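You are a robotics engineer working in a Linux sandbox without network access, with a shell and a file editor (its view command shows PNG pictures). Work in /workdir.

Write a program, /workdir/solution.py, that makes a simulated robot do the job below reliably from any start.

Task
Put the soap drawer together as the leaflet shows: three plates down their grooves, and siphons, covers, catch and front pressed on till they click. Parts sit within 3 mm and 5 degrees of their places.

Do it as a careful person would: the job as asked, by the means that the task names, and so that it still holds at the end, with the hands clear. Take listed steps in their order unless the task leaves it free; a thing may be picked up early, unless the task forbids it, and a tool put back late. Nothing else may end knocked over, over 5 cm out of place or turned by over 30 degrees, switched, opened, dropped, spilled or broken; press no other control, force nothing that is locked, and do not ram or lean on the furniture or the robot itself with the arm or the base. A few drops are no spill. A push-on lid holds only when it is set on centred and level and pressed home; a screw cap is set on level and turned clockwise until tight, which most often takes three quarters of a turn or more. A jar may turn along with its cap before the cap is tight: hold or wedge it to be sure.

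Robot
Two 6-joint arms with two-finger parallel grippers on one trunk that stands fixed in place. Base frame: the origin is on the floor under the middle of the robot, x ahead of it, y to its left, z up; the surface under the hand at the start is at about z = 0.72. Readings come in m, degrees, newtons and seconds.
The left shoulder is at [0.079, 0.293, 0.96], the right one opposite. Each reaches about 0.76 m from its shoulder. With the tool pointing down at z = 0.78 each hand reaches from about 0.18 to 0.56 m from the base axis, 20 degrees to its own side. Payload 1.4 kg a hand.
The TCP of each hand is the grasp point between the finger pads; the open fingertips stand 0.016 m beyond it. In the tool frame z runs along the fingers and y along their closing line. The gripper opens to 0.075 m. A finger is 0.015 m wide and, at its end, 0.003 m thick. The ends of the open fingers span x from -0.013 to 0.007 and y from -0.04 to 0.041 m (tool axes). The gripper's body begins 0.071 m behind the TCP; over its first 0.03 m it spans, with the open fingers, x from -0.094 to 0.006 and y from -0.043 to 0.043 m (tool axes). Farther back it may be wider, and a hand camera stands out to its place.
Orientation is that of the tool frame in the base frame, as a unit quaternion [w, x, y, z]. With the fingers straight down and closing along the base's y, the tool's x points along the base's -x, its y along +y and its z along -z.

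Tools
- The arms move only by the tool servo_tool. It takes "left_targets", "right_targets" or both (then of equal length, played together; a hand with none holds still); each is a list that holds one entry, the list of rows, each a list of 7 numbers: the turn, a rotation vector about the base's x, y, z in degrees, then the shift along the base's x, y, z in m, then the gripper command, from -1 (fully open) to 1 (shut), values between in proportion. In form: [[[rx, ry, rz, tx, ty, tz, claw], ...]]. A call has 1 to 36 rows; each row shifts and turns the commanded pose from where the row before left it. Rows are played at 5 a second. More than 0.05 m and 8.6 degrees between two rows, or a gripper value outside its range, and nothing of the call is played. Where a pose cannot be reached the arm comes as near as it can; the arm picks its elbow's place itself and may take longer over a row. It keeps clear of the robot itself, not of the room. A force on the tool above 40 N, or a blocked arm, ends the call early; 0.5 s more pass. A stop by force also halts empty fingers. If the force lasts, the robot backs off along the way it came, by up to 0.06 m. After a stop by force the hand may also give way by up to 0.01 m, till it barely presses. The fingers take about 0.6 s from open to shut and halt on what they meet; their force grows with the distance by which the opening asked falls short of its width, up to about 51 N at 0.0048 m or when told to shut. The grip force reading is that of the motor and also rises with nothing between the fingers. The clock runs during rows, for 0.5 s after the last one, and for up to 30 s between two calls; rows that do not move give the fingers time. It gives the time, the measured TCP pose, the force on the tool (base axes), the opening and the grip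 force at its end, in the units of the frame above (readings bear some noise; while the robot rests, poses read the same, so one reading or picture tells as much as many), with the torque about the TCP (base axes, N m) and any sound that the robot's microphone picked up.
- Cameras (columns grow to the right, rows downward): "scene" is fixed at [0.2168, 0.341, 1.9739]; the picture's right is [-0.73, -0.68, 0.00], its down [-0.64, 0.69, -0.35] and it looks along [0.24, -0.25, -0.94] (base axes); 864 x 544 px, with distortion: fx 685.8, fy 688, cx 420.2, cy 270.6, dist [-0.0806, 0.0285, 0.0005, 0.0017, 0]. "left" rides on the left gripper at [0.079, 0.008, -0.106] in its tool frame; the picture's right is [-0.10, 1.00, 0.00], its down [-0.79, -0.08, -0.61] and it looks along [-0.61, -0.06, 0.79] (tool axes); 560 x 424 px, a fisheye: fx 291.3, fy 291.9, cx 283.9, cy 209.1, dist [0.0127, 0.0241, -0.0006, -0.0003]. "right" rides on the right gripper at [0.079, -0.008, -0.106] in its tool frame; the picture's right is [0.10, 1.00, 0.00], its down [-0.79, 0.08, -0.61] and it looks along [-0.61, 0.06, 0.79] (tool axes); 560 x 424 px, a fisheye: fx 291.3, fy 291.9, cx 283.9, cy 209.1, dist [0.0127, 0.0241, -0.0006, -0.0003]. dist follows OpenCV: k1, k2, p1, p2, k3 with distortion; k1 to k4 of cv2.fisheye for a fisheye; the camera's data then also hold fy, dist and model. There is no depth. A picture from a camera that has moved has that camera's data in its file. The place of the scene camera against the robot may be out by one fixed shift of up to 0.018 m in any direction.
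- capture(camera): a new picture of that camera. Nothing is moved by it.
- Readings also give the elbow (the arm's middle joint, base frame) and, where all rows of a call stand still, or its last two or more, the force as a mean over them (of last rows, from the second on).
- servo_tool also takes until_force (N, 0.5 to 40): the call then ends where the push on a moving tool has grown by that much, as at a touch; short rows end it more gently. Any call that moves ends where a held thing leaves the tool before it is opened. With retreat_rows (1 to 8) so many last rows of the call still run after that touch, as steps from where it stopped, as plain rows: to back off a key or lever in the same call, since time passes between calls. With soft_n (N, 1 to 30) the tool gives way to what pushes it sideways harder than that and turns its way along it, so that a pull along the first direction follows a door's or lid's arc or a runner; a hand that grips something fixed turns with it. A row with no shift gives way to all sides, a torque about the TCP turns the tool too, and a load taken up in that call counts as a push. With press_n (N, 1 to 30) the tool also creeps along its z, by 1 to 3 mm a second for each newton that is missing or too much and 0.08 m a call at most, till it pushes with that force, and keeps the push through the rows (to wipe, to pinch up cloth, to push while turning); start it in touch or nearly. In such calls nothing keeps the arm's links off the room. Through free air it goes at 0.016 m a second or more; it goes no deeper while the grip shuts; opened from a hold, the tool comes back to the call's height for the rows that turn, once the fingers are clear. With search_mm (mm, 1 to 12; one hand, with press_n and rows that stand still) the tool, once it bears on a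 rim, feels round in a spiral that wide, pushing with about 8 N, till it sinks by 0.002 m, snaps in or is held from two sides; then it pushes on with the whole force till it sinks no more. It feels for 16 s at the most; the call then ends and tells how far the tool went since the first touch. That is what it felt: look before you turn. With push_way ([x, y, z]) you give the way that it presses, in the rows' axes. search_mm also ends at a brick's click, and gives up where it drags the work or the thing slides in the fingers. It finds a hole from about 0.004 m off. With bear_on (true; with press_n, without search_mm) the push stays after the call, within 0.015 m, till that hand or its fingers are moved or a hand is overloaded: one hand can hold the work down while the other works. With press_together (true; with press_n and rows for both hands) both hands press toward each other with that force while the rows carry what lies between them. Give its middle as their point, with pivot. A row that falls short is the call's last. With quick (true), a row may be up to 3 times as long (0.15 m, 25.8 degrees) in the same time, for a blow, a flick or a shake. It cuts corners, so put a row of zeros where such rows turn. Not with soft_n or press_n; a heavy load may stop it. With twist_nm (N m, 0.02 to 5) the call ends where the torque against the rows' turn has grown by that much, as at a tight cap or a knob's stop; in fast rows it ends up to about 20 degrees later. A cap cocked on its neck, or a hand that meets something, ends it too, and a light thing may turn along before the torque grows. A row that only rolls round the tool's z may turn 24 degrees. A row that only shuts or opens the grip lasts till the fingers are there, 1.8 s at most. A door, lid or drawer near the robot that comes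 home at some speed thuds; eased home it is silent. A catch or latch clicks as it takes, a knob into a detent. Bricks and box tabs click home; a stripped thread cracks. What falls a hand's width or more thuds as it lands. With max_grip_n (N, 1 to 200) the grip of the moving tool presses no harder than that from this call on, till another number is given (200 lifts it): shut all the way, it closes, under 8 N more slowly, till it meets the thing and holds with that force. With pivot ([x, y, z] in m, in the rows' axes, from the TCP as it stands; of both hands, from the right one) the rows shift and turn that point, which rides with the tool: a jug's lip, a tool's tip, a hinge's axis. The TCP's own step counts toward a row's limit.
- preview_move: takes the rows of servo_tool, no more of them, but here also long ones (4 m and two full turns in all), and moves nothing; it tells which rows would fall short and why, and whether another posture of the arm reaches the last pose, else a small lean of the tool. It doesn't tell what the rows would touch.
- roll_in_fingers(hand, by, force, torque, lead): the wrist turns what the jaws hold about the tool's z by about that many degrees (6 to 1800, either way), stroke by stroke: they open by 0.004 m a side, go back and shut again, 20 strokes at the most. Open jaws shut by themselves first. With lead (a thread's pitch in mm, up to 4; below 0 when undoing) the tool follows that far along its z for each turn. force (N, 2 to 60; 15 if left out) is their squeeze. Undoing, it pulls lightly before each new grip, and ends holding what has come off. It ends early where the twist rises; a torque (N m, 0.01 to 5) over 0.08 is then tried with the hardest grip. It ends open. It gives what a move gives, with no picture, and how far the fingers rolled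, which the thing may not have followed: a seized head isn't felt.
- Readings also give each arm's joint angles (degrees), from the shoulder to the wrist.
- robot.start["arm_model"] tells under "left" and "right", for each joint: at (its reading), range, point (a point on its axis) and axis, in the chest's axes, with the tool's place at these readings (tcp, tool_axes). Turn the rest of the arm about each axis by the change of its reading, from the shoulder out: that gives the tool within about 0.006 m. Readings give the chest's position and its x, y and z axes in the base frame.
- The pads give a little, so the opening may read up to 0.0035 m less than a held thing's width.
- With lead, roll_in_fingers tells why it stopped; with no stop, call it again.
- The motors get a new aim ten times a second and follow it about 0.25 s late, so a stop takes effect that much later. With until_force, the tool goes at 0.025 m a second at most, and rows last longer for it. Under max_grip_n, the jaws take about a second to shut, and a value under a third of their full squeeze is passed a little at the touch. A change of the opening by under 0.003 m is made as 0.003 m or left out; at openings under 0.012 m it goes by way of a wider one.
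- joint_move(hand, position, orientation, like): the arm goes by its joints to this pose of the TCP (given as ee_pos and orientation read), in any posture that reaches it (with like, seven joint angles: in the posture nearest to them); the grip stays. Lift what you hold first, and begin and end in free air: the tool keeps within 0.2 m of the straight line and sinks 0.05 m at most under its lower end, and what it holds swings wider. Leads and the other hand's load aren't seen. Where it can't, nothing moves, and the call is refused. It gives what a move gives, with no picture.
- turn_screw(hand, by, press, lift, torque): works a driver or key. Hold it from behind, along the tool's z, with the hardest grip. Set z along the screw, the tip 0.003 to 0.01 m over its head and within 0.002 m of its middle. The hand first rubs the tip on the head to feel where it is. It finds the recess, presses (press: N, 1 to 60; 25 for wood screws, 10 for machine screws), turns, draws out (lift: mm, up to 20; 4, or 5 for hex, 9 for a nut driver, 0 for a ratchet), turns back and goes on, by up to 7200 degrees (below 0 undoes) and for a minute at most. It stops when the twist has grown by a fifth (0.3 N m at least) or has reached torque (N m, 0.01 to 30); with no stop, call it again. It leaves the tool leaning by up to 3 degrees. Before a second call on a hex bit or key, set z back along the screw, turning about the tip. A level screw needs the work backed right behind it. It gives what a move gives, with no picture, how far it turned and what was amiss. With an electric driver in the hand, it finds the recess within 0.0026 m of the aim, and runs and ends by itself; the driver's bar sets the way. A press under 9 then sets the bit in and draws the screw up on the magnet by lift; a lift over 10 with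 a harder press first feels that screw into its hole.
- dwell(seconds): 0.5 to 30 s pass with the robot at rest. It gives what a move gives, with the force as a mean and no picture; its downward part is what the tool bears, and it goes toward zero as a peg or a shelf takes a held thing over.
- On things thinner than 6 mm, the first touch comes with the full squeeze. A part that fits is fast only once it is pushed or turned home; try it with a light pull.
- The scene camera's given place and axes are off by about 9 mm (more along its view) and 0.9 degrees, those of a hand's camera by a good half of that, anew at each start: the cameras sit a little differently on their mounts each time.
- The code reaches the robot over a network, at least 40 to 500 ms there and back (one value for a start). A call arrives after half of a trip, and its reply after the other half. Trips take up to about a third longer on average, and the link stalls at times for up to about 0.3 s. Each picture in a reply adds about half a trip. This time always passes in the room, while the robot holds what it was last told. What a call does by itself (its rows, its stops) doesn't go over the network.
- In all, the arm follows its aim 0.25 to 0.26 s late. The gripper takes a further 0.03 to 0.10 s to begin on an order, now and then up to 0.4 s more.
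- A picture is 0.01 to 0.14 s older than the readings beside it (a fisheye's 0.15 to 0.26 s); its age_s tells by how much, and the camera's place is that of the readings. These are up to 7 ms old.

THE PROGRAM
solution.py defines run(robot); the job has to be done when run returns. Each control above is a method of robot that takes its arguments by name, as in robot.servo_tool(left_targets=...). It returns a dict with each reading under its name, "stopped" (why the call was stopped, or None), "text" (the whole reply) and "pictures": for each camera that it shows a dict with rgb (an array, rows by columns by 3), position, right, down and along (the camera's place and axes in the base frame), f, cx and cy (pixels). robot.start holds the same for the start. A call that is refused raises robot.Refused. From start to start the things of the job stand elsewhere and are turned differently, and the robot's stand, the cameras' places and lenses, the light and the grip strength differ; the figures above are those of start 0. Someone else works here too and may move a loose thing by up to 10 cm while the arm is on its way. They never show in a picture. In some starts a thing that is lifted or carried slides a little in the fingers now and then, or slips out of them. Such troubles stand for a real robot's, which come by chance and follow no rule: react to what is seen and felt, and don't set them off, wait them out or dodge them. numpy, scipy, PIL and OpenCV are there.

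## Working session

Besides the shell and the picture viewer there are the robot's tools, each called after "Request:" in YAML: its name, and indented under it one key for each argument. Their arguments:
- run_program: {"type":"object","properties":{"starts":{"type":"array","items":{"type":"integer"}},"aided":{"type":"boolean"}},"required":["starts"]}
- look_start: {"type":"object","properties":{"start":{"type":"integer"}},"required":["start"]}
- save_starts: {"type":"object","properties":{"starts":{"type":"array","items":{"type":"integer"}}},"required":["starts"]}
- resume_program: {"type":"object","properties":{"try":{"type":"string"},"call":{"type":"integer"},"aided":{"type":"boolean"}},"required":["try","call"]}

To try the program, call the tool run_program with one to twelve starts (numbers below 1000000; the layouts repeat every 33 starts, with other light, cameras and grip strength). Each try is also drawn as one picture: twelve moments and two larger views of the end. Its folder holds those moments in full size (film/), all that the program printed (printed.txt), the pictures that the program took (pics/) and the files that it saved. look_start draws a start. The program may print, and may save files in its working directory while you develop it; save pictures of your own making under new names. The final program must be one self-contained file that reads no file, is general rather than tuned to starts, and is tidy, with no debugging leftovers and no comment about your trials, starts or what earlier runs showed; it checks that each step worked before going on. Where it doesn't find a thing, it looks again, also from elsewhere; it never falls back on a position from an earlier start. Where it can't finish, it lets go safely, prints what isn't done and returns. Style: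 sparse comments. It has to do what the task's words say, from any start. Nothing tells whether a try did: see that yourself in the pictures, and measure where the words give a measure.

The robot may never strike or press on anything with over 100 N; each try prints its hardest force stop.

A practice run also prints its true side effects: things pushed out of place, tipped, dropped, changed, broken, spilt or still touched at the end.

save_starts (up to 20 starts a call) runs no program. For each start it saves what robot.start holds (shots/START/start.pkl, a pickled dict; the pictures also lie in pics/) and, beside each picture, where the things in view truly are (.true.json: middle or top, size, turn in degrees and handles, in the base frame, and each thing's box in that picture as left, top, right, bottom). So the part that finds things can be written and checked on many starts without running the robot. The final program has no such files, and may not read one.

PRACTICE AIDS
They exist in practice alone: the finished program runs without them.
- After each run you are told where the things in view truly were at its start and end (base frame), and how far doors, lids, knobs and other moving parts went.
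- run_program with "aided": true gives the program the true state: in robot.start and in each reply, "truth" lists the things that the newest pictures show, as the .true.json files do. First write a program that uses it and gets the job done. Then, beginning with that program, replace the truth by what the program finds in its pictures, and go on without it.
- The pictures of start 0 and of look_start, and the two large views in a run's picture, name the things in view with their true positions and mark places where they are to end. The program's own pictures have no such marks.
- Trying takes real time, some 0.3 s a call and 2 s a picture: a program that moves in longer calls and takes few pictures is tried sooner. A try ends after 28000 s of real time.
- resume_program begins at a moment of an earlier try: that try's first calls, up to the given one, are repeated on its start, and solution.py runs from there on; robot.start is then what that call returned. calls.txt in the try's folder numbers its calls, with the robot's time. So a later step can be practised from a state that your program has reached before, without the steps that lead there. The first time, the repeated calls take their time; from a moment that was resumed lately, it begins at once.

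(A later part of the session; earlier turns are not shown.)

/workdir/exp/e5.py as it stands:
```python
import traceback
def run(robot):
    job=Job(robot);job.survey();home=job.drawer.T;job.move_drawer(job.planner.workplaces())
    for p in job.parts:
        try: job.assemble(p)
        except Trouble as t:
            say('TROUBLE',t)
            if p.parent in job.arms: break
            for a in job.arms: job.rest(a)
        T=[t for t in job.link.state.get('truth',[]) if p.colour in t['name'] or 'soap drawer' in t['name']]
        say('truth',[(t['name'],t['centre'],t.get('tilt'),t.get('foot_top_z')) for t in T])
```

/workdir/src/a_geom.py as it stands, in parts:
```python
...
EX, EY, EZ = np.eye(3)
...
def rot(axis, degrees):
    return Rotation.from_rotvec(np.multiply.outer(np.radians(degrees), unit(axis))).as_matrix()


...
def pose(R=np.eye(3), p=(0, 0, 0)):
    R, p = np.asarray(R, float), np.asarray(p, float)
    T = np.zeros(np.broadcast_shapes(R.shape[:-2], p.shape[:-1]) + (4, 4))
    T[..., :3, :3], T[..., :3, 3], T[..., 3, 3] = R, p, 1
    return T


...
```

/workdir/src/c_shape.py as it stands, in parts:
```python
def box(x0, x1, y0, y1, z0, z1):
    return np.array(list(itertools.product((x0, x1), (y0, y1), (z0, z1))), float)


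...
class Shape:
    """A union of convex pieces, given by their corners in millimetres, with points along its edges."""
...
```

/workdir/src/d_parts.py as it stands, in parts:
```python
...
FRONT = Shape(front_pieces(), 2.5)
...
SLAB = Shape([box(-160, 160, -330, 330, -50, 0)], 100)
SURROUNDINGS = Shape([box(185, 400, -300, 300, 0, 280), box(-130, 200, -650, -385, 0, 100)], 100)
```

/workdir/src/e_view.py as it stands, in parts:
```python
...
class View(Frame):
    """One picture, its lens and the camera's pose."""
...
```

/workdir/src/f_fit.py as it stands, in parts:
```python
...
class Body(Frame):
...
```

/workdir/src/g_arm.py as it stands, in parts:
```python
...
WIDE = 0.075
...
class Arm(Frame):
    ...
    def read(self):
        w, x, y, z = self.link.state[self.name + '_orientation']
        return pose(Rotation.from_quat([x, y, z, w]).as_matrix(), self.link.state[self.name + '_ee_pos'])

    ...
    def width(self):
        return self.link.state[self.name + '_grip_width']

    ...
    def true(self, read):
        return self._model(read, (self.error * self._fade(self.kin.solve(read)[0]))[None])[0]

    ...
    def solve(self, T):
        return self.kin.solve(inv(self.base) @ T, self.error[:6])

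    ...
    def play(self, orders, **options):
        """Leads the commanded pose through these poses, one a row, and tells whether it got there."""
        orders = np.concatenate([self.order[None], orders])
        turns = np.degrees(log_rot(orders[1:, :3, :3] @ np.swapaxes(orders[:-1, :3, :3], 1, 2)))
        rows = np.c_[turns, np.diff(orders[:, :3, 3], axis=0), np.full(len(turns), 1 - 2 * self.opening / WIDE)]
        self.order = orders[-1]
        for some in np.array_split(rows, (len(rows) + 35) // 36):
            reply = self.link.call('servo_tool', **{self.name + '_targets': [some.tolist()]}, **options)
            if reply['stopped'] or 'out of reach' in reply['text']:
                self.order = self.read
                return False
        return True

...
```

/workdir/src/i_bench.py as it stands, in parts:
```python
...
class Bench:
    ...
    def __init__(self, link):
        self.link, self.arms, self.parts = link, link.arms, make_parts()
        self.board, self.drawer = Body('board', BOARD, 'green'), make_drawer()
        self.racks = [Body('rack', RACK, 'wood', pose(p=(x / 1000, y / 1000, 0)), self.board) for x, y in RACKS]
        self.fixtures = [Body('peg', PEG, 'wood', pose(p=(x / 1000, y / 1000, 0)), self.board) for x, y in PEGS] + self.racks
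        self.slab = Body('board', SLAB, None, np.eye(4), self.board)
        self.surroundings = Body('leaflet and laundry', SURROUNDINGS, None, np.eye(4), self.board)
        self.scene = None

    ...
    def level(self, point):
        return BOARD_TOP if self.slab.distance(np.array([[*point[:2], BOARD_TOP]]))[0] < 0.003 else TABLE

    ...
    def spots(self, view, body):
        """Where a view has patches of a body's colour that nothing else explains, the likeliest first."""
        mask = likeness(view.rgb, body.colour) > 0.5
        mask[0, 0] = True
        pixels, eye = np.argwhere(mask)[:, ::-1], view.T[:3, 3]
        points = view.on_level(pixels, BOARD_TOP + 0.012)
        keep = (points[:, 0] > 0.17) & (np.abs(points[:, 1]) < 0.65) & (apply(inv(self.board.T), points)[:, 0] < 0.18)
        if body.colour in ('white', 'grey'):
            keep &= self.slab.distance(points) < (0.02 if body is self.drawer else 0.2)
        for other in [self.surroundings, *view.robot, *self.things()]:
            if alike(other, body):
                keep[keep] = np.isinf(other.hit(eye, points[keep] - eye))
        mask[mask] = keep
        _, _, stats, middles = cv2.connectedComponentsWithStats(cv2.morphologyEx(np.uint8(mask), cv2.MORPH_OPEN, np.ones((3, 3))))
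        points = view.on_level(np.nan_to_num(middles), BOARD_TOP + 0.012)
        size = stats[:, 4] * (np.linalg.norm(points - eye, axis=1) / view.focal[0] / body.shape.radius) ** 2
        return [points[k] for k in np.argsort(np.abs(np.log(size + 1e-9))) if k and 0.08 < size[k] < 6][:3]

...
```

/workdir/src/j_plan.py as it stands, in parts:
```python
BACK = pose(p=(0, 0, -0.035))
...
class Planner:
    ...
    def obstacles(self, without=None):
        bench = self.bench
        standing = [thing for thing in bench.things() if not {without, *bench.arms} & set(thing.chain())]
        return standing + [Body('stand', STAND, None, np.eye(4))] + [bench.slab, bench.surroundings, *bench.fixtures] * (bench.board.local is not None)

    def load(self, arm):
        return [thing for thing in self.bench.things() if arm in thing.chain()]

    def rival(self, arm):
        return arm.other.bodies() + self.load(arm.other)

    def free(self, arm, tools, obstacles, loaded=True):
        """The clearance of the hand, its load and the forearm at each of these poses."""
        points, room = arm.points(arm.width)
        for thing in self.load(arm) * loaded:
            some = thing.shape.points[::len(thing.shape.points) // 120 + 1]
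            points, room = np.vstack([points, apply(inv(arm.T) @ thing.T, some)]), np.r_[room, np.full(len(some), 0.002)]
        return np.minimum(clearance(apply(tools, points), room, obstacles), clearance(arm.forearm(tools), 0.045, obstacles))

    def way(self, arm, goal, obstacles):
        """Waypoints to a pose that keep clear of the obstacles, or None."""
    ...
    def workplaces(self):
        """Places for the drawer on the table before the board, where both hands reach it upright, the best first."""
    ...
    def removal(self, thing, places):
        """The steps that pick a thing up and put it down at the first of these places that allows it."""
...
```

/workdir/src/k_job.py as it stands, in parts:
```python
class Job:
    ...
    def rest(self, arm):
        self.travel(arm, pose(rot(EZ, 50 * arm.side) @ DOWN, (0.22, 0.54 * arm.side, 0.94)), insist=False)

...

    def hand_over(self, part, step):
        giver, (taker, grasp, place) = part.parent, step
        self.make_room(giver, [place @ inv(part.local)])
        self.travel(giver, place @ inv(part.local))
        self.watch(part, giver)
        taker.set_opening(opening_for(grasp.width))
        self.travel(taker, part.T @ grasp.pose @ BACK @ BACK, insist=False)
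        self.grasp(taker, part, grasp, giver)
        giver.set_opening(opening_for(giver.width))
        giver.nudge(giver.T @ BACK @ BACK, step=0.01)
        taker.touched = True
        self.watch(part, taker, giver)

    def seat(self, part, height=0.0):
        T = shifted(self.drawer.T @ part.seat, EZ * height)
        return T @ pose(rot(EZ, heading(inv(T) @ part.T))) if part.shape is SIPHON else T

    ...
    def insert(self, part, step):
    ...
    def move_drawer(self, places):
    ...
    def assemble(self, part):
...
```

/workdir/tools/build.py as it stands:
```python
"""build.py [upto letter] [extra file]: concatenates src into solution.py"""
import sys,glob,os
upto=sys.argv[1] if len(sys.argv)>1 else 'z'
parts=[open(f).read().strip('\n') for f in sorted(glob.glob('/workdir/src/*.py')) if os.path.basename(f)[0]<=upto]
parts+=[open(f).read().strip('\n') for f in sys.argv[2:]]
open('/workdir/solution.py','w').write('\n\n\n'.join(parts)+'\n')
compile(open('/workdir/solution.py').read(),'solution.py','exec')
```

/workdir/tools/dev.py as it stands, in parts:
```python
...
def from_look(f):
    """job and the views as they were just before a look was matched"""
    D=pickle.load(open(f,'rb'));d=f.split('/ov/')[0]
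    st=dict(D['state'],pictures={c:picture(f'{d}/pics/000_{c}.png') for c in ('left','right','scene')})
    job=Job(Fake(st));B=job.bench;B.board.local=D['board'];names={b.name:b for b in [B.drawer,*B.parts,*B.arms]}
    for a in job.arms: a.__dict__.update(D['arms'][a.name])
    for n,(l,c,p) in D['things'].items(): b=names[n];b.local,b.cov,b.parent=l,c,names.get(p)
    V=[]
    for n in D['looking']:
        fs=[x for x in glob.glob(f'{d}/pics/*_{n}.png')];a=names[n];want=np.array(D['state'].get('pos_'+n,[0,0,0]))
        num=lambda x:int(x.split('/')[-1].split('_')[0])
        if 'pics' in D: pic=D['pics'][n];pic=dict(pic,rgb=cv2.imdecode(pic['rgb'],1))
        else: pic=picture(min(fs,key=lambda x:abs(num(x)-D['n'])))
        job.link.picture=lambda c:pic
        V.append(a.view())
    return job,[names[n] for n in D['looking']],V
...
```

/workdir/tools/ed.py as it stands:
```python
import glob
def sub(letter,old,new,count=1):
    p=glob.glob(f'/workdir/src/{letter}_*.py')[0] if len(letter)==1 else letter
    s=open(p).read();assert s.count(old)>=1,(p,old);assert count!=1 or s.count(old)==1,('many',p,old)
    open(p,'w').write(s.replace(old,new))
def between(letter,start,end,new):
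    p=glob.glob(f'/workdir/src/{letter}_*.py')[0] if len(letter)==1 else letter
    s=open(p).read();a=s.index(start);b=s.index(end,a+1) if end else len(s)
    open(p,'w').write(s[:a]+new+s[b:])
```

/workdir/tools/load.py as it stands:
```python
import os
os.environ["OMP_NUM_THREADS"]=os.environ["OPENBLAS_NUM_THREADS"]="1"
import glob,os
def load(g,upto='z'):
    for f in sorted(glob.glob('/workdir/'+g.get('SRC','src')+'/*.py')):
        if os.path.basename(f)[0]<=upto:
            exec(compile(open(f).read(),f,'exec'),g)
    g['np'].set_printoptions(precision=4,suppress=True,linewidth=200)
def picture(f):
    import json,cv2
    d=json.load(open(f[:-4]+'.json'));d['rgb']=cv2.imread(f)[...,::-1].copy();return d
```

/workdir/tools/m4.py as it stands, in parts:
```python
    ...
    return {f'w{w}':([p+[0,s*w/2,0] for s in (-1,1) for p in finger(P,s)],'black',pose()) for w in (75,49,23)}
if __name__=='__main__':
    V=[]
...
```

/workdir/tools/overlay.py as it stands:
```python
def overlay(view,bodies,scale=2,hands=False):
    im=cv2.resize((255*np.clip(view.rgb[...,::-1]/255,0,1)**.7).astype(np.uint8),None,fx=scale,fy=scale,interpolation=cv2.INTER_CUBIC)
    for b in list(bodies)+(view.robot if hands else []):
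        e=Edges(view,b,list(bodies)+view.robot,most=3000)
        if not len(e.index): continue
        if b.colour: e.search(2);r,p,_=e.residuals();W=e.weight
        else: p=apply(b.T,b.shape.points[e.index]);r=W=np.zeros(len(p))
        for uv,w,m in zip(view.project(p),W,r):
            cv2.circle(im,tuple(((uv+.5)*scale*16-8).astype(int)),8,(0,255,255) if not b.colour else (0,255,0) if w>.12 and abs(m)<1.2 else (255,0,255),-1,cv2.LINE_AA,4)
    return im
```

Request:
run_program:
  starts: [3,0]
  aided: true

```text
start 3: the program crashed; ended at 100 s after 44 calls; force stops 0; side effects: none; picture: runs/010_start3/film.png
truly, at the start (base frame, m): blue liquid gate middle [0.507, -0.1, 0.76], turned -90.0 degrees; grey divider middle [0.507, -0.212, 0.76], turned -90.0 degrees; orange lint comb middle [0.565, -0.155, 0.76], turned -90.0 degrees; blue siphon cap middle [0.57, 0.19, 0.756], turned -90.0 degrees; pink well cover middle [0.477, 0.185, 0.74], turned -90.0 degrees; blue siphon cap middle [0.393, 0.23, 0.734], turned -127.0 degrees; yellow well cover middle [0.477, 0.273, 0.74], turned -90.0 degrees; red stop catch middle [0.47, 0.342, 0.743], turned -90.0 degrees; teal drawer front middle [0.444, -0.155, 0.762], turned -90.0 degrees; yellow t-shirt middle [0.566, -0.432, 0.752], its own corners (two of the hem, then the upper outer ends) [[0.57, -0.511, 0.721], [0.562, -0.439, 0.721], [0.664, -0.383, 0.721], [0.489, -0.487, 0.721]], the middle of its top edge [0.588, -0.348, 0.725], 20% lying open
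truly, at the end (base frame, m): blue liquid gate middle [0.507, -0.1, 0.76], turned -90.0 degrees; grey divider middle [0.507, -0.212, 0.76], turned -90.0 degrees; orange lint comb middle [0.565, -0.155, 0.76], turned -90.0 degrees; blue siphon cap middle [0.57, 0.19, 0.756], turned -90.0 degrees; pink well cover middle [0.477, 0.185, 0.74], turned -90.0 degrees; blue siphon cap middle [0.393, 0.23, 0.734], turned -127.0 degrees; yellow well cover middle [0.477, 0.273, 0.74], turned -90.0 degrees; red stop catch middle [0.47, 0.342, 0.743], turned -90.0 degrees; teal drawer front middle [0.444, -0.155, 0.762], turned -90.0 degrees; yellow t-shirt middle [0.566, -0.432, 0.752], its own corners (two of the hem, then the upper outer ends) [[0.57, -0.511, 0.721], [0.562, -0.439, 0.721], [0.664, -0.383, 0.721], [0.489, -0.487, 0.721]], the middle of its top edge [0.588, -0.348, 0.725], 20% lying open
Traceback (most recent call last):
  File "solution.py", line 1601, in run
    job=Job(robot);job.survey();home=job.drawer.T;job.move_drawer(job.planner.workplaces())
                                                  ~~~~~~~~~~~~~~~^^^^^^^^^^^^^^^^^^^^^^^^^^
  File "solution.py", line 1584, in g
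    r=f(self,*a,**k)
  File "solution.py", line 1497, in move_drawer
    self.pick(drawer, pick)
    ~~~~~~~~~^^^^^^^^^^^^^^
  File "solution.py", line 1584, in g
    r=f(self,*a,**k)
  File "solution.py", line 1404, in pick
    self.approach(arm, part, grasp)
    ~~~~~~~~~~~~~^^^^^^^^^^^^^^^^^^
  File "solution.py", line 1400, in approach
    self.travel(arm, part.T @ grasp.pose @ BACK)
    ~~~~~~~~~~~^^^^^^^^^^^^^^^^^^^^^^^^^^^^^^^^^
  File "solution.py", line 1306, in travel
    raise Trouble(f'the {arm.name} hand has no clear way')
<run_path>.Trouble: the right hand has no clear way

start 0: the program crashed; ended at 101 s after 44 calls; force stops 0; side effects: none; picture: runs/010_start0/film.png
truly, at the start (base frame, m): blue liquid gate middle [0.507, -0.1, 0.76], turned -90.0 degrees; grey divider middle [0.507, -0.212, 0.76], turned -90.0 degrees; orange lint comb middle [0.565, -0.155, 0.76], turned -90.0 degrees; blue siphon cap middle [0.65, 0.149, 0.74], turned -106.0 degrees; pink well cover middle [0.477, 0.185, 0.74], turned -90.0 degrees; blue siphon cap middle [0.519, 0.361, 0.74], turned -96.0 degrees; yellow well cover middle [0.477, 0.273, 0.74], turned -90.0 degrees; red stop catch middle [0.472, 0.362, 0.735], turned -72.0 degrees; teal drawer front middle [0.449, -0.136, 0.739], turned 103.0 degrees; white soap drawer middle [0.542, 0.05, 0.753], turned -90.0 degrees; green work board middle [0.58, 0.05, 0.731], turned -90.0 degrees; yellow t-shirt middle [0.566, -0.432, 0.752], its own corners (two of the hem, then the upper outer ends) [[0.57, -0.511, 0.721], [0.562, -0.439, 0.721], [0.664, -0.383, 0.721], [0.489, -0.487, 0.721]], the middle of its top edge [0.588, -0.348, 0.725], 20% lying open
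truly, at the end (base frame, m): blue liquid gate middle [0.507, -0.1, 0.76], turned -90.0 degrees; grey divider middle [0.507, -0.212, 0.76], turned -90.0 degrees; orange lint comb middle [0.565, -0.155, 0.76], turned -90.0 degrees; blue siphon cap middle [0.65, 0.149, 0.74], turned -106.0 degrees; pink well cover middle [0.477, 0.185, 0.74], turned -90.0 degrees; blue siphon cap middle [0.519, 0.361, 0.74], turned -96.0 degrees; yellow well cover middle [0.477, 0.273, 0.74], turned -90.0 degrees; red stop catch middle [0.472, 0.362, 0.735], turned -72.0 degrees; teal drawer front middle [0.449, -0.136, 0.739], turned 103.0 degrees; yellow t-shirt middle [0.566, -0.432, 0.752], its own corners (two of the hem, then the upper outer ends) [[0.57, -0.511, 0.721], [0.562, -0.439, 0.721], [0.664, -0.383, 0.721], [0.489, -0.487, 0.721]], the middle of its top edge [0.588, -0.348, 0.725], 20% lying open
Traceback (most recent call last):
  File "solution.py", line 1601, in run
    job=Job(robot);job.survey();home=job.drawer.T;job.move_drawer(job.planner.workplaces())
                                                  ~~~~~~~~~~~~~~~^^^^^^^^^^^^^^^^^^^^^^^^^^
  File "solution.py", line 1584, in g
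    r=f(self,*a,**k)
  File "solution.py", line 1497, in move_drawer
    self.pick(drawer, pick)
    ~~~~~~~~~^^^^^^^^^^^^^^
  File "solution.py", line 1584, in g
    r=f(self,*a,**k)
  File "solution.py", line 1404, in pick
    self.approach(arm, part, grasp)
    ~~~~~~~~~~~~~^^^^^^^^^^^^^^^^^^
  File "solution.py", line 1400, in approach
    self.travel(arm, part.T @ grasp.pose @ BACK)
    ~~~~~~~~~~~^^^^^^^^^^^^^^^^^^^^^^^^^^^^^^^^^
  File "solution.py", line 1306, in travel
    raise Trouble(f'the {arm.name} hand has no clear way')
<run_path>.Trouble: the right hand has no clear way
```

```bash
cd /workdir && cat > tools/dry.py <<'EOF'
"""dry run of the motion planning on a layout: perfect robot, no pictures"""
from dev import *
import traceback
class Dry(Fake):
    def __init__(s,start):
        s.start=start;s.st={k:v for k,v in start.items() if k.startswith(('left','right'))};s.want=0;s.rows=0;s.calls=0
    def reply(s): s.calls+=1;return dict(s.st,stopped=None,text='')
    def dwell(s,seconds): return s.reply()
    def servo_tool(s,**k):
        for n in ('left','right'):
            for r in k.get(n+'_targets',[[]])[0]:
                assert np.linalg.norm(r[:3])<8.6 and np.linalg.norm(r[3:6])<.05,r
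                w,x,y,z=s.st[n+'_orientation'];x,y,z,w=(Rotation.from_rotvec(np.radians(r[:3]))*Rotation.from_quat([x,y,z,w])).as_quat()
                s.st[n+'_orientation']=[w,x,y,z];s.st[n+'_ee_pos']=np.array(s.st[n+'_ee_pos'])+r[3:6];s.rows+=1
                o=(1-r[6])/2*WIDE
                if o>0: s.st[n+'_grip_width']=o;s.st[n+'_shut']=False
                elif not s.st.get(n+'_shut'): s.st[n+'_grip_width']=s.want;s.st[n+'_shut']=True
        return s.reply()
def layout(n,seed=0):
    rng=np.random.default_rng(n+100*seed)
    st=pickle.load(open(f'/workdir/shots/{n}/start.pkl','rb'));rb=Dry(st);job=Job(rb);B=job.bench
    T={(t['name'],tuple(t['centre'])):t for f in glob.glob(f'/workdir/shots/{n}/pics/*.true.json') for t in json.load(open(f))['things']}.values()
    c=[t for t in T if 'comb' in t['name']][0]['centre'];o=np.array([c[0]+.015,c[1]+.205,.728]);B.board.local=pose(p=o);B.drawer.local=pose(p=o+[-.045,0,0])
    nominal=[(-15,-205),(-72,-262),(-72,-150),(-10,140),(-10,202),(-103,223),(-103,135),(-110,292),(-133,-205)];T=list(T)
    for p,(x,y) in zip(job.parts,nominal):
        p.local=pose(p=o+[x/1e3,y/1e3,0]);ts=[t for t in T if p.name.split()[-1] in t['name'] and p.colour in t['name']]
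        if ts:
            t=ts[0];T.remove(t)
            if t['tilt']>20:
                Rs=[R for R in p.kind.rests if abs(np.degrees(np.arccos(R[2,2]))-t['tilt'])<8] or p.kind.rests[1:]
                R=Rs[rng.integers(len(Rs))];R=rot(EZ,rng.uniform(0,360) if p.shape is not FRONT else t['yaw']+90)@R
                m=np.array(t['centre']);m[2]=B.level(m)-((p.shape.corners-p.shape.middle)@R[2]).min();p.local=pose(R,m-R@p.shape.middle)
    def look(*arms,at=None):
        job.looks+=len(arms);vs=[]
        for a in arms: v=View(st['pictures'][a.name]);v.local=a.T@a.camera;vs.append(v)
        return vs,[]
    job.looks=0;B.look=look;B.search=lambda p,*a:(1,p.T)
    g=job.grasp
    def grasp(arm,part,gr,*h): rb.want=gr.width;return g(arm,part,gr,*h)
    job.grasp=grasp
    def press(arm,part): part.clicked=True
    job.press=press
    rel=job.release
    def release(arm,part,support):
        rel(arm,part,support)
        if support: part.T=job.seat(part)
    job.release=release
    return job,rb
def gtxt(s):
    T=s.place@s.grasp.pose
    return f"{s.arm.name[0]}{s.grasp.width*1e3:.0f}/{np.degrees(np.arccos(-T[2,2])):.0f}"
if __name__=='__main__':
    for n in map(int,sys.argv[1:]):
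        job,rb=layout(n%33,n//33);t=time.time();out=[]
        for name in ('pick','hand_over','insert'):
            def wrapped(part,step,f=getattr(job,name),name=name): out.append((part.name.split()[-1][:3]+':' if name=='pick' else '')+gtxt(step));f(part,step)
            setattr(job,name,wrapped)
        try:
            for a in job.arms: job.rest(a)
            home=job.drawer.T;job.move_drawer(job.planner.workplaces())
            for p in job.parts: job.assemble(p)
            job.move_drawer([home])
            for a in job.arms: job.rest(a)
        except Trouble as e: out.append('TROUBLE '+str(e)+' '+'>'.join(f.name for f in traceback.extract_tb(e.__traceback__)[1:] if f.name!='wrapped'))
        print(n,' '.join(out),f'| {rb.rows} rows {rb.calls} calls {job.looks} pics {time.time()-t:.0f}s',flush=True)
EOF
cd tools && cat > /tmp/t.py <<'EOF'
import sys;sys.path.insert(0,'/workdir/tools')
from dry import *
job,rb=layout(3)
for a in job.arms: job.rest(a)
P=job.planner;s=P.removal(job.drawer,P.workplaces())[0];arm=s.arm;goal=s.place@s.grasp.pose@BACK
obs=P.obstacles()+P.rival(arm)
for o in obs: print(o.name,(P.free(arm,np.array([arm.T,goal]),[o])*1e3).round(1))
print(arm.solve(arm.T)[:2],arm.solve(goal)[:2],P.way(arm,goal,obs))
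EOF
python3 /tmp/t.py
```

```text
drawer [45.  9.]
orange lint comb [45. 45.]
grey divider [45. 45.]
blue liquid gate [45.  34.5]
back siphon [45. 45.]
front siphon [45. 45.]
yellow cover [45. 45.]
pink cover [45. 45.]
red catch [45. 45.]
teal front [45. 45.]
stand [45. 45.]
board [45. 45.]
leaflet and laundry [45.  -8.3]
peg [45. 45.]
peg [45. 45.]
rack [45. 45.]
rack [45. 45.]
rack [45. 45.]
finger [45. 45.]
finger [45. 45.]
palm [45. 45.]
camera [45. 45.]
limb [45. 45.]
limb [45. 45.]
(array([-55.4982,  13.6933,  98.3124,  67.9901,  89.9974,  -5.4951]), np.float64(20.009919824426845)) (array([ 36.5991,  61.7908,  51.1319,  48.6804, 103.1888,  34.4574]), np.float64(27.386982498707)) None
```

```bash
cd /workdir && cat > /tmp/e.py <<'EOF'
import sys; sys.path.insert(0,'/workdir/tools')
from ed import *
sub('d',"SURROUNDINGS = Shape([box(185, 400, -300, 300, 0, 280), box(-130, 200, -650, -385, 0, 100)], 100)","LEAFLET = Shape([box(185, 400, -300, 300, 0, 280)], 100)\nLAUNDRY = Shape([box(-130, 200, -650, -385, 0, 100)], 100)")
sub('i',"self.surroundings = Body('leaflet and laundry', SURROUNDINGS, None, np.eye(4), self.board)","self.surroundings = [Body('surroundings', shape, None, np.eye(4), self.board) for shape in (LEAFLET, LAUNDRY)]")
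sub('i',"[self.surroundings, *view","[*self.surroundings, *view")
sub('j',"bench.slab, bench.surroundings","bench.slab, *bench.surroundings")
EOF
python3 /tmp/e.py && cd tools && export OMP_NUM_THREADS=1 OPENBLAS_NUM_THREADS=1 && (python3 dry.py $(seq 0 15) > /tmp/d1.txt 2>&1 & python3 dry.py $(seq 16 32) > /tmp/d2.txt 2>&1; wait; cat /tmp/d1.txt /tmp/d2.txt); cd ..; python3 tools/build.py z exp/dbg.py exp/e5.py
```

```text
0 dra:r58/23 com:r28/23 r28/23 div:r28/8 r28/8 gat:r28/8 r28/8 sip:l17/32 l17/53 sip:l17/37 l17/45 cov:l5/15 l5/15 cov:l5/15 l5/15 cat:l19/37 l19/53 fro:r68/15 l10/32 l10/8 dra:r58/23 | 2202 rows 237 calls 186 pics 12s
1 dra:r58/23 com:r28/23 r28/23 div:r28/8 r28/8 gat:r28/8 r28/8 sip:l17/37 l17/45 sip:l17/23 r17/66 r17/15 cov:l5/15 l5/15 cov:l5/15 l5/15 cat:l19/45 r19/62 r19/0 fro:r10/8 r10/8 dra:r58/23 | 2032 rows 229 calls 191 pics 13s
2 dra:r58/23 com:r28/23 r28/23 div:r28/8 r28/8 gat:r28/8 r28/8 TROUBLE no way was found to bring the back siphon to its place assemble | 638 rows 67 calls 52 pics 4s
3 dra:r58/23 com:r28/23 r28/23 div:r28/8 r28/8 gat:r28/8 r28/8 sip:l17/0 l17/0 sip:l17/3 r17/63 r17/15 cov:l5/15 l5/15 cov:l5/15 l5/15 cat:l15/0 l15/0 fro:r10/8 r10/8 dra:r58/23 | 1907 rows 220 calls 180 pics 12s
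4 dra:r58/23 com:r28/23 r28/23 div:r28/8 r28/8 gat:r28/8 r28/8 sip:r17/30 l17/67 l17/15 sip:l17/46 l17/38 cov:l5/15 l5/15 cov:l5/15 l5/15 cat:l15/23 r19/83 r19/30 fro:r10/8 r10/8 dra:r58/23 | 2020 rows 229 calls 191 pics 13s
5 dra:r58/23 com:r28/23 r28/23 div:r28/8 r28/8 gat:r28/8 r28/8 sip:l17/30 r17/55 r17/0 sip:l17/5 r17/64 r17/15 cov:l5/15 l5/15 cov:l5/15 l5/15 cat:l15/0 l15/0 fro:r10/8 r10/8 dra:r58/23 | 1987 rows 231 calls 191 pics 14s
6 dra:r58/23 com:r28/23 r28/23 div:r28/8 r28/8 gat:r28/8 r28/8 sip:l17/44 l17/38 sip:l17/29 l17/53 cov:l5/15 l5/15 cov:l5/15 l5/15 cat:l15/0 l15/0 fro:r10/8 r10/8 dra:r58/23 | 1922 rows 216 calls 169 pics 12s
7 dra:r58/38 com:r28/23 r28/23 div:r28/8 r28/8 gat:r28/15 r28/15 sip:l17/44 l17/38 sip:l17/3 r17/66 r17/15 cov:l5/15 l5/15 cov:l5/15 l5/15 cat:l15/0 l15/0 fro:r10/0 r10/0 dra:r58/38 | 1928 rows 221 calls 180 pics 13s
8 dra:r58/23 com:r28/23 r28/23 div:r28/8 r28/8 gat:r28/8 r28/8 sip:l17/52 l17/30 sip:l17/0 r17/51 r17/8 cov:l5/15 l5/15 cov:l5/15 l5/15 cat:l19/23 r19/57 r19/0 fro:r10/8 r10/8 dra:r58/23 | 1983 rows 229 calls 191 pics 14s
9 dra:r58/23 com:r28/23 r28/23 div:r28/8 r28/8 gat:r28/23 r28/23 TROUBLE no way was found to bring the back siphon to its place assemble | 515 rows 65 calls 52 pics 3s
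10 dra:r58/23 com:r28/23 r28/23 div:r28/8 r28/8 gat:r28/8 r28/8 sip:l17/23 r17/65 r17/23 sip:l17/3 r17/62 r17/0 cov:l5/15 l5/15 cov:l5/15 l5/15 cat:l19/0 l19/0 fro:l68/38 r10/47 r10/0 dra:r58/23 | 2125 rows 240 calls 202 pics 14s
11 dra:r58/38 com:r28/23 r28/23 div:r28/8 r28/8 gat:r28/15 r28/15 sip:r17/30 l17/72 l17/0 sip:l17/27 r17/63 r17/30 cov:l5/15 l5/15 cov:l5/15 l5/15 cat:l15/23 r19/56 r19/30 fro:r68/15 l10/42 l10/8 dra:r58/38 | 2271 rows 251 calls 213 pics 14s
12 dra:r58/23 com:r28/23 r28/23 div:r28/8 r28/8 gat:r28/8 r28/8 TROUBLE no way was found to bring the back siphon to its place assemble | 613 rows 66 calls 52 pics 4s
13 dra:r58/23 com:r28/23 r28/23 div:r28/8 r28/8 gat:r28/23 r28/23 TROUBLE no way was found to bring the back siphon to its place assemble | 499 rows 64 calls 52 pics 3s
14 dra:r58/23 com:r28/23 r28/23 div:r28/8 r28/8 gat:r28/8 r28/8 sip:l17/38 r17/60 r17/0 sip:l17/12 r17/35 r17/15 cov:l26/0 l26/0 cov:l5/15 l5/15 cat:l19/38 r19/66 r19/15 fro:l68/27 r10/49 r10/8 dra:r58/23 | 2055 rows 247 calls 213 pics 15s
15 dra:r58/23 com:r28/23 r28/23 div:r28/8 r28/8 gat:r28/8 r28/8 sip:l17/32 l17/53 sip:l17/16 r17/36 r17/0 cov:l5/15 l5/15 cov:l5/15 l5/15 cat:l19/45 r19/59 r19/8 fro:r68/21 l10/39 l10/8 dra:r58/23 | 2084 rows 241 calls 202 pics 14s
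16 dra:r58/38 com:r28/23 r28/23 div:r28/8 r28/8 gat:r28/15 r28/15 sip:l17/37 l17/45 sip:l17/12 r17/63 r17/23 cov:l5/15 l5/15 cov:l5/15 l5/15 cat:l15/0 l15/0 fro:r10/0 r10/0 dra:r58/38 | 1989 rows 222 calls 180 pics 11s
17 dra:r58/38 com:r28/23 r28/23 div:r28/8 r28/8 gat:r28/15 r28/15 sip:l17/0 l17/0 sip:l17/22 l17/60 cov:l5/15 l5/15 cov:l5/15 l5/15 cat:l15/0 l15/0 fro:r10/0 r10/0 dra:r58/38 | 1894 rows 213 calls 169 pics 11s
18 dra:r58/23 com:r28/23 r28/23 div:r28/8 r28/8 gat:r28/8 r28/8 sip:l17/37 l17/45 sip:l17/12 r17/49 r17/15 cov:l5/15 l5/15 cov:l5/15 l5/15 cat:l15/0 l15/0 fro:r10/8 r10/8 dra:r58/23 | 1982 rows 223 calls 180 pics 12s
19 dra:r58/23 com:r28/23 r28/23 div:r28/8 r28/8 gat:r28/8 r28/8 sip:r17/44 r17/38 sip:l17/10 r17/59 r17/15 cov:l5/15 l5/15 cov:l5/15 l5/15 cat:l15/0 l15/0 fro:r10/8 r10/8 dra:r58/23 | 1906 rows 222 calls 180 pics 12s
20 dra:r58/23 com:r28/23 r28/23 div:r28/8 r28/8 gat:r28/8 r28/8 sip:l17/0 l17/0 sip:l17/12 r17/56 r17/15 cov:l5/15 l5/15 cov:l5/15 l5/15 cat:l15/0 l15/0 fro:r10/8 r10/8 dra:r58/23 | 2002 rows 224 calls 180 pics 13s
21 dra:r58/23 com:r28/23 r28/23 div:r28/8 r28/8 gat:r28/8 r28/8 sip:l17/15 r17/54 r17/15 sip:l17/3 r17/37 r17/0 cov:l5/15 l5/15 cov:l5/15 l5/15 cat:l15/0 l15/0 fro:r10/8 r10/8 dra:r58/23 | 2012 rows 231 calls 191 pics 14s
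22 dra:r58/23 com:r28/23 r28/23 div:r28/8 r28/8 gat:r28/8 r28/8 sip:l17/37 l17/45 sip:l17/18 r17/69 r17/0 cov:l5/15 l5/15 cov:l5/15 l5/15 cat:l19/0 r19/70 r19/8 fro:r10/8 r10/8 dra:r58/23 | 2015 rows 229 calls 191 pics 14s
23 dra:r58/23 com:r28/23 r28/23 div:r28/8 r28/8 gat:r28/8 r28/8 sip:l17/26 l17/60 sip:l17/5 r17/41 r17/0 cov:l5/15 l5/15 cov:l5/15 l5/15 cat:l19/38 l19/53 fro:r10/8 r10/8 dra:r58/23 | 1976 rows 228 calls 186 pics 13s
24 dra:r58/23 com:r28/23 r28/23 div:r28/8 r28/8 gat:r28/23 r28/23 sip:l17/52 l17/30 sip:l17/44 l17/38 cov:l5/15 l5/15 cov:l5/15 l5/15 cat:l15/0 l15/0 fro:r68/8 l10/45 l10/8 dra:r58/23 | 1947 rows 224 calls 180 pics 12s
25 dra:r58/38 com:r28/23 r28/23 div:r28/8 r28/8 gat:r28/15 r28/15 sip:l17/30 r17/56 r17/0 sip:l17/5 r17/56 r17/0 cov:l5/15 l5/15 cov:l5/15 l5/15 cat:l15/0 l15/0 fro:r10/0 r10/0 dra:r58/38 | 2131 rows 235 calls 191 pics 13s
26 dra:r58/38 com:r28/23 r28/23 div:r28/8 r28/8 gat:r28/15 r28/15 sip:l17/37 l17/45 sip:l17/5 r17/45 r17/0 cov:l26/0 l26/0 cov:l5/15 l5/15 cat:l19/8 l19/8 fro:l68/21 r10/27 r10/0 dra:r58/38 | 1950 rows 229 calls 191 pics 13s
27 dra:r58/23 com:r28/23 r28/23 div:r28/8 r28/8 gat:r28/8 r28/8 TROUBLE no way was found to bring the back siphon to its place assemble | 614 rows 67 calls 52 pics 4s
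28 dra:r58/38 com:r28/23 r28/23 div:r28/8 r28/8 gat:r28/15 r28/15 sip:l17/38 r17/69 r17/15 sip:l17/18 r17/62 r17/0 cov:l5/15 l5/15 cov:l5/15 l5/15 cat:l15/0 l15/0 fro:r10/0 r10/0 dra:r58/38 | 2052 rows 232 calls 191 pics 13s
29 dra:r58/38 com:r28/23 r28/23 div:r28/8 r28/8 gat:r28/15 r28/15 sip:l17/30 r17/58 r17/15 sip:l17/52 l17/30 cov:l5/15 l5/15 cov:l5/15 l5/15 cat:l19/45 r19/69 r19/8 fro:r10/0 r10/0 dra:r58/38 | 2071 rows 232 calls 191 pics 13s
30 dra:r58/23 com:r28/23 r28/23 div:r28/8 r28/8 gat:r28/8 r28/8 sip:l17/26 l17/60 sip:l17/27 r17/62 r17/30 cov:l5/15 l5/15 cov:l5/15 l5/15 cat:l19/22 r19/62 r19/23 fro:r10/8 r10/8 dra:r58/23 | 2053 rows 232 calls 191 pics 13s
31 dra:r58/23 com:r28/23 r28/23 div:r28/8 r28/8 gat:r28/8 r28/8 sip:r17/38 l17/50 l17/0 sip:l17/20 l17/68 cov:l5/15 l5/15 cov:l5/15 l5/15 cat:l15/0 l15/0 fro:r68/15 l10/54 l10/8 dra:r58/23 | 2064 rows 231 calls 191 pics 12s
32 dra:r58/38 com:r28/23 r28/23 div:r28/8 r28/8 gat:r28/15 r28/15 sip:l17/15 r17/41 r17/15 sip:l17/15 r17/54 r17/0 cov:l5/15 l5/15 cov:l5/15 l5/15 cat:l15/0 l15/0 fro:r10/0 r10/0 dra:r58/38 | 2058 rows 233 calls 191 pics 13s
```

Request:
run_program:
  starts: [3,0]
  aided: true

```text
start 3: the program ran to its end; ended at 1101 s after 895 calls; force stops 5, the hardest at 43 N; side effects: none; picture: runs/011_start3/film.png
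truly, at the start (base frame, m): blue liquid gate middle [0.507, -0.1, 0.76], turned -90.0 degrees; grey divider middle [0.507, -0.212, 0.76], turned -90.0 degrees; orange lint comb middle [0.565, -0.155, 0.76], turned -90.0 degrees; blue siphon cap middle [0.57, 0.19, 0.756], turned -90.0 degrees; pink well cover middle [0.477, 0.185, 0.74], turned -90.0 degrees; blue siphon cap middle [0.393, 0.23, 0.734], turned -127.0 degrees; yellow well cover middle [0.477, 0.273, 0.74], turned -90.0 degrees; red stop catch middle [0.47, 0.342, 0.743], turned -90.0 degrees; teal drawer front middle [0.444, -0.155, 0.762], turned -90.0 degrees; yellow t-shirt middle [0.566, -0.432, 0.752], its own corners (two of the hem, then the upper outer ends) [[0.57, -0.511, 0.721], [0.562, -0.439, 0.721], [0.664, -0.383, 0.721], [0.489, -0.487, 0.721]], the middle of its top edge [0.588, -0.348, 0.725], 20% lying open
truly, at the end (base frame, m): blue liquid gate middle [0.237, -0.023, 0.755], turned -3.0 degrees; grey divider middle [0.24, 0.029, 0.755], turned -3.0 degrees; orange lint comb middle [0.242, 0.081, 0.755], turned -3.0 degrees; blue siphon cap middle [0.307, 0.074, 0.755], turned 40.0 degrees; pink well cover middle [0.301, -0.039, 0.775], turned -4.0 degrees; blue siphon cap middle [0.302, -0.019, 0.755], turned 50.0 degrees; yellow well cover middle [0.306, 0.054, 0.775], turned -3.0 degrees; red stop catch middle [0.245, 0.116, 0.772], turned -3.0 degrees; teal drawer front middle [0.261, -0.101, 0.754], turned -3.0 degrees; yellow t-shirt middle [0.566, -0.432, 0.752], its own corners (two of the hem, then the upper outer ends) [[0.57, -0.511, 0.721], [0.562, -0.439, 0.721], [0.664, -0.383, 0.721], [0.489, -0.487, 0.721]], the middle of its top edge [0.588, -0.348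, 0.725], 20% lying open

start 0: the program ran to its end; ended at 710 s after 571 calls; force stops 6, the hardest at 48 N; side effects: soap siphon1 is still touched; picture: runs/011_start0/film.png
truly, at the start (base frame, m): blue liquid gate middle [0.507, -0.1, 0.76], turned -90.0 degrees; grey divider middle [0.507, -0.212, 0.76], turned -90.0 degrees; orange lint comb middle [0.565, -0.155, 0.76], turned -90.0 degrees; blue siphon cap middle [0.65, 0.149, 0.74], turned -106.0 degrees; pink well cover middle [0.477, 0.185, 0.74], turned -90.0 degrees; blue siphon cap middle [0.519, 0.361, 0.74], turned -96.0 degrees; yellow well cover middle [0.477, 0.273, 0.74], turned -90.0 degrees; red stop catch middle [0.472, 0.362, 0.735], turned -72.0 degrees; teal drawer front middle [0.449, -0.136, 0.739], turned 103.0 degrees; white soap drawer middle [0.542, 0.05, 0.753], turned -90.0 degrees; green work board middle [0.58, 0.05, 0.731], turned -90.0 degrees; yellow t-shirt middle [0.566, -0.432, 0.752], its own corners (two of the hem, then the upper outer ends) [[0.57, -0.511, 0.721], [0.562, -0.439, 0.721], [0.664, -0.383, 0.721], [0.489, -0.487, 0.721]], the middle of its top edge [0.588, -0.348, 0.725], 20% lying open
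truly, at the end (base frame, m): blue liquid gate middle [0.251, -0.021, 0.755], turned -2.0 degrees; grey divider middle [0.253, 0.036, 0.755], turned -12.0 degrees; orange lint comb middle [0.255, 0.083, 0.755], turned -2.0 degrees; blue siphon cap middle [0.319, 0.077, 0.755], turned 113.0 degrees; pink well cover middle [0.477, 0.185, 0.74], turned -90.0 degrees; blue siphon cap middle [0.31, -0.02, 0.839], turned -127.0 degrees; yellow well cover middle [0.477, 0.273, 0.74], turned -90.0 degrees; red stop catch middle [0.45, 0.34, 0.735], turned -72.0 degrees; teal drawer front middle [0.449, -0.136, 0.739], turned 103.0 degrees; white soap drawer middle [0.279, 0.019, 0.745], turned -2.0 degrees; green work board middle [0.58, 0.05, 0.731], turned -90.0 degrees; yellow t-shirt middle [0.566, -0.432, 0.752], its own corners (two of the hem, then the upper outer ends) [[0.57, -0.511, 0.721], [0.562, -0.439, 0.721], [0.664, -0.383, 0.721], [0.489, -0.487, 0.721]], the middle of its top edge [0.588, -0.348, 0.725], 20% lying open
```

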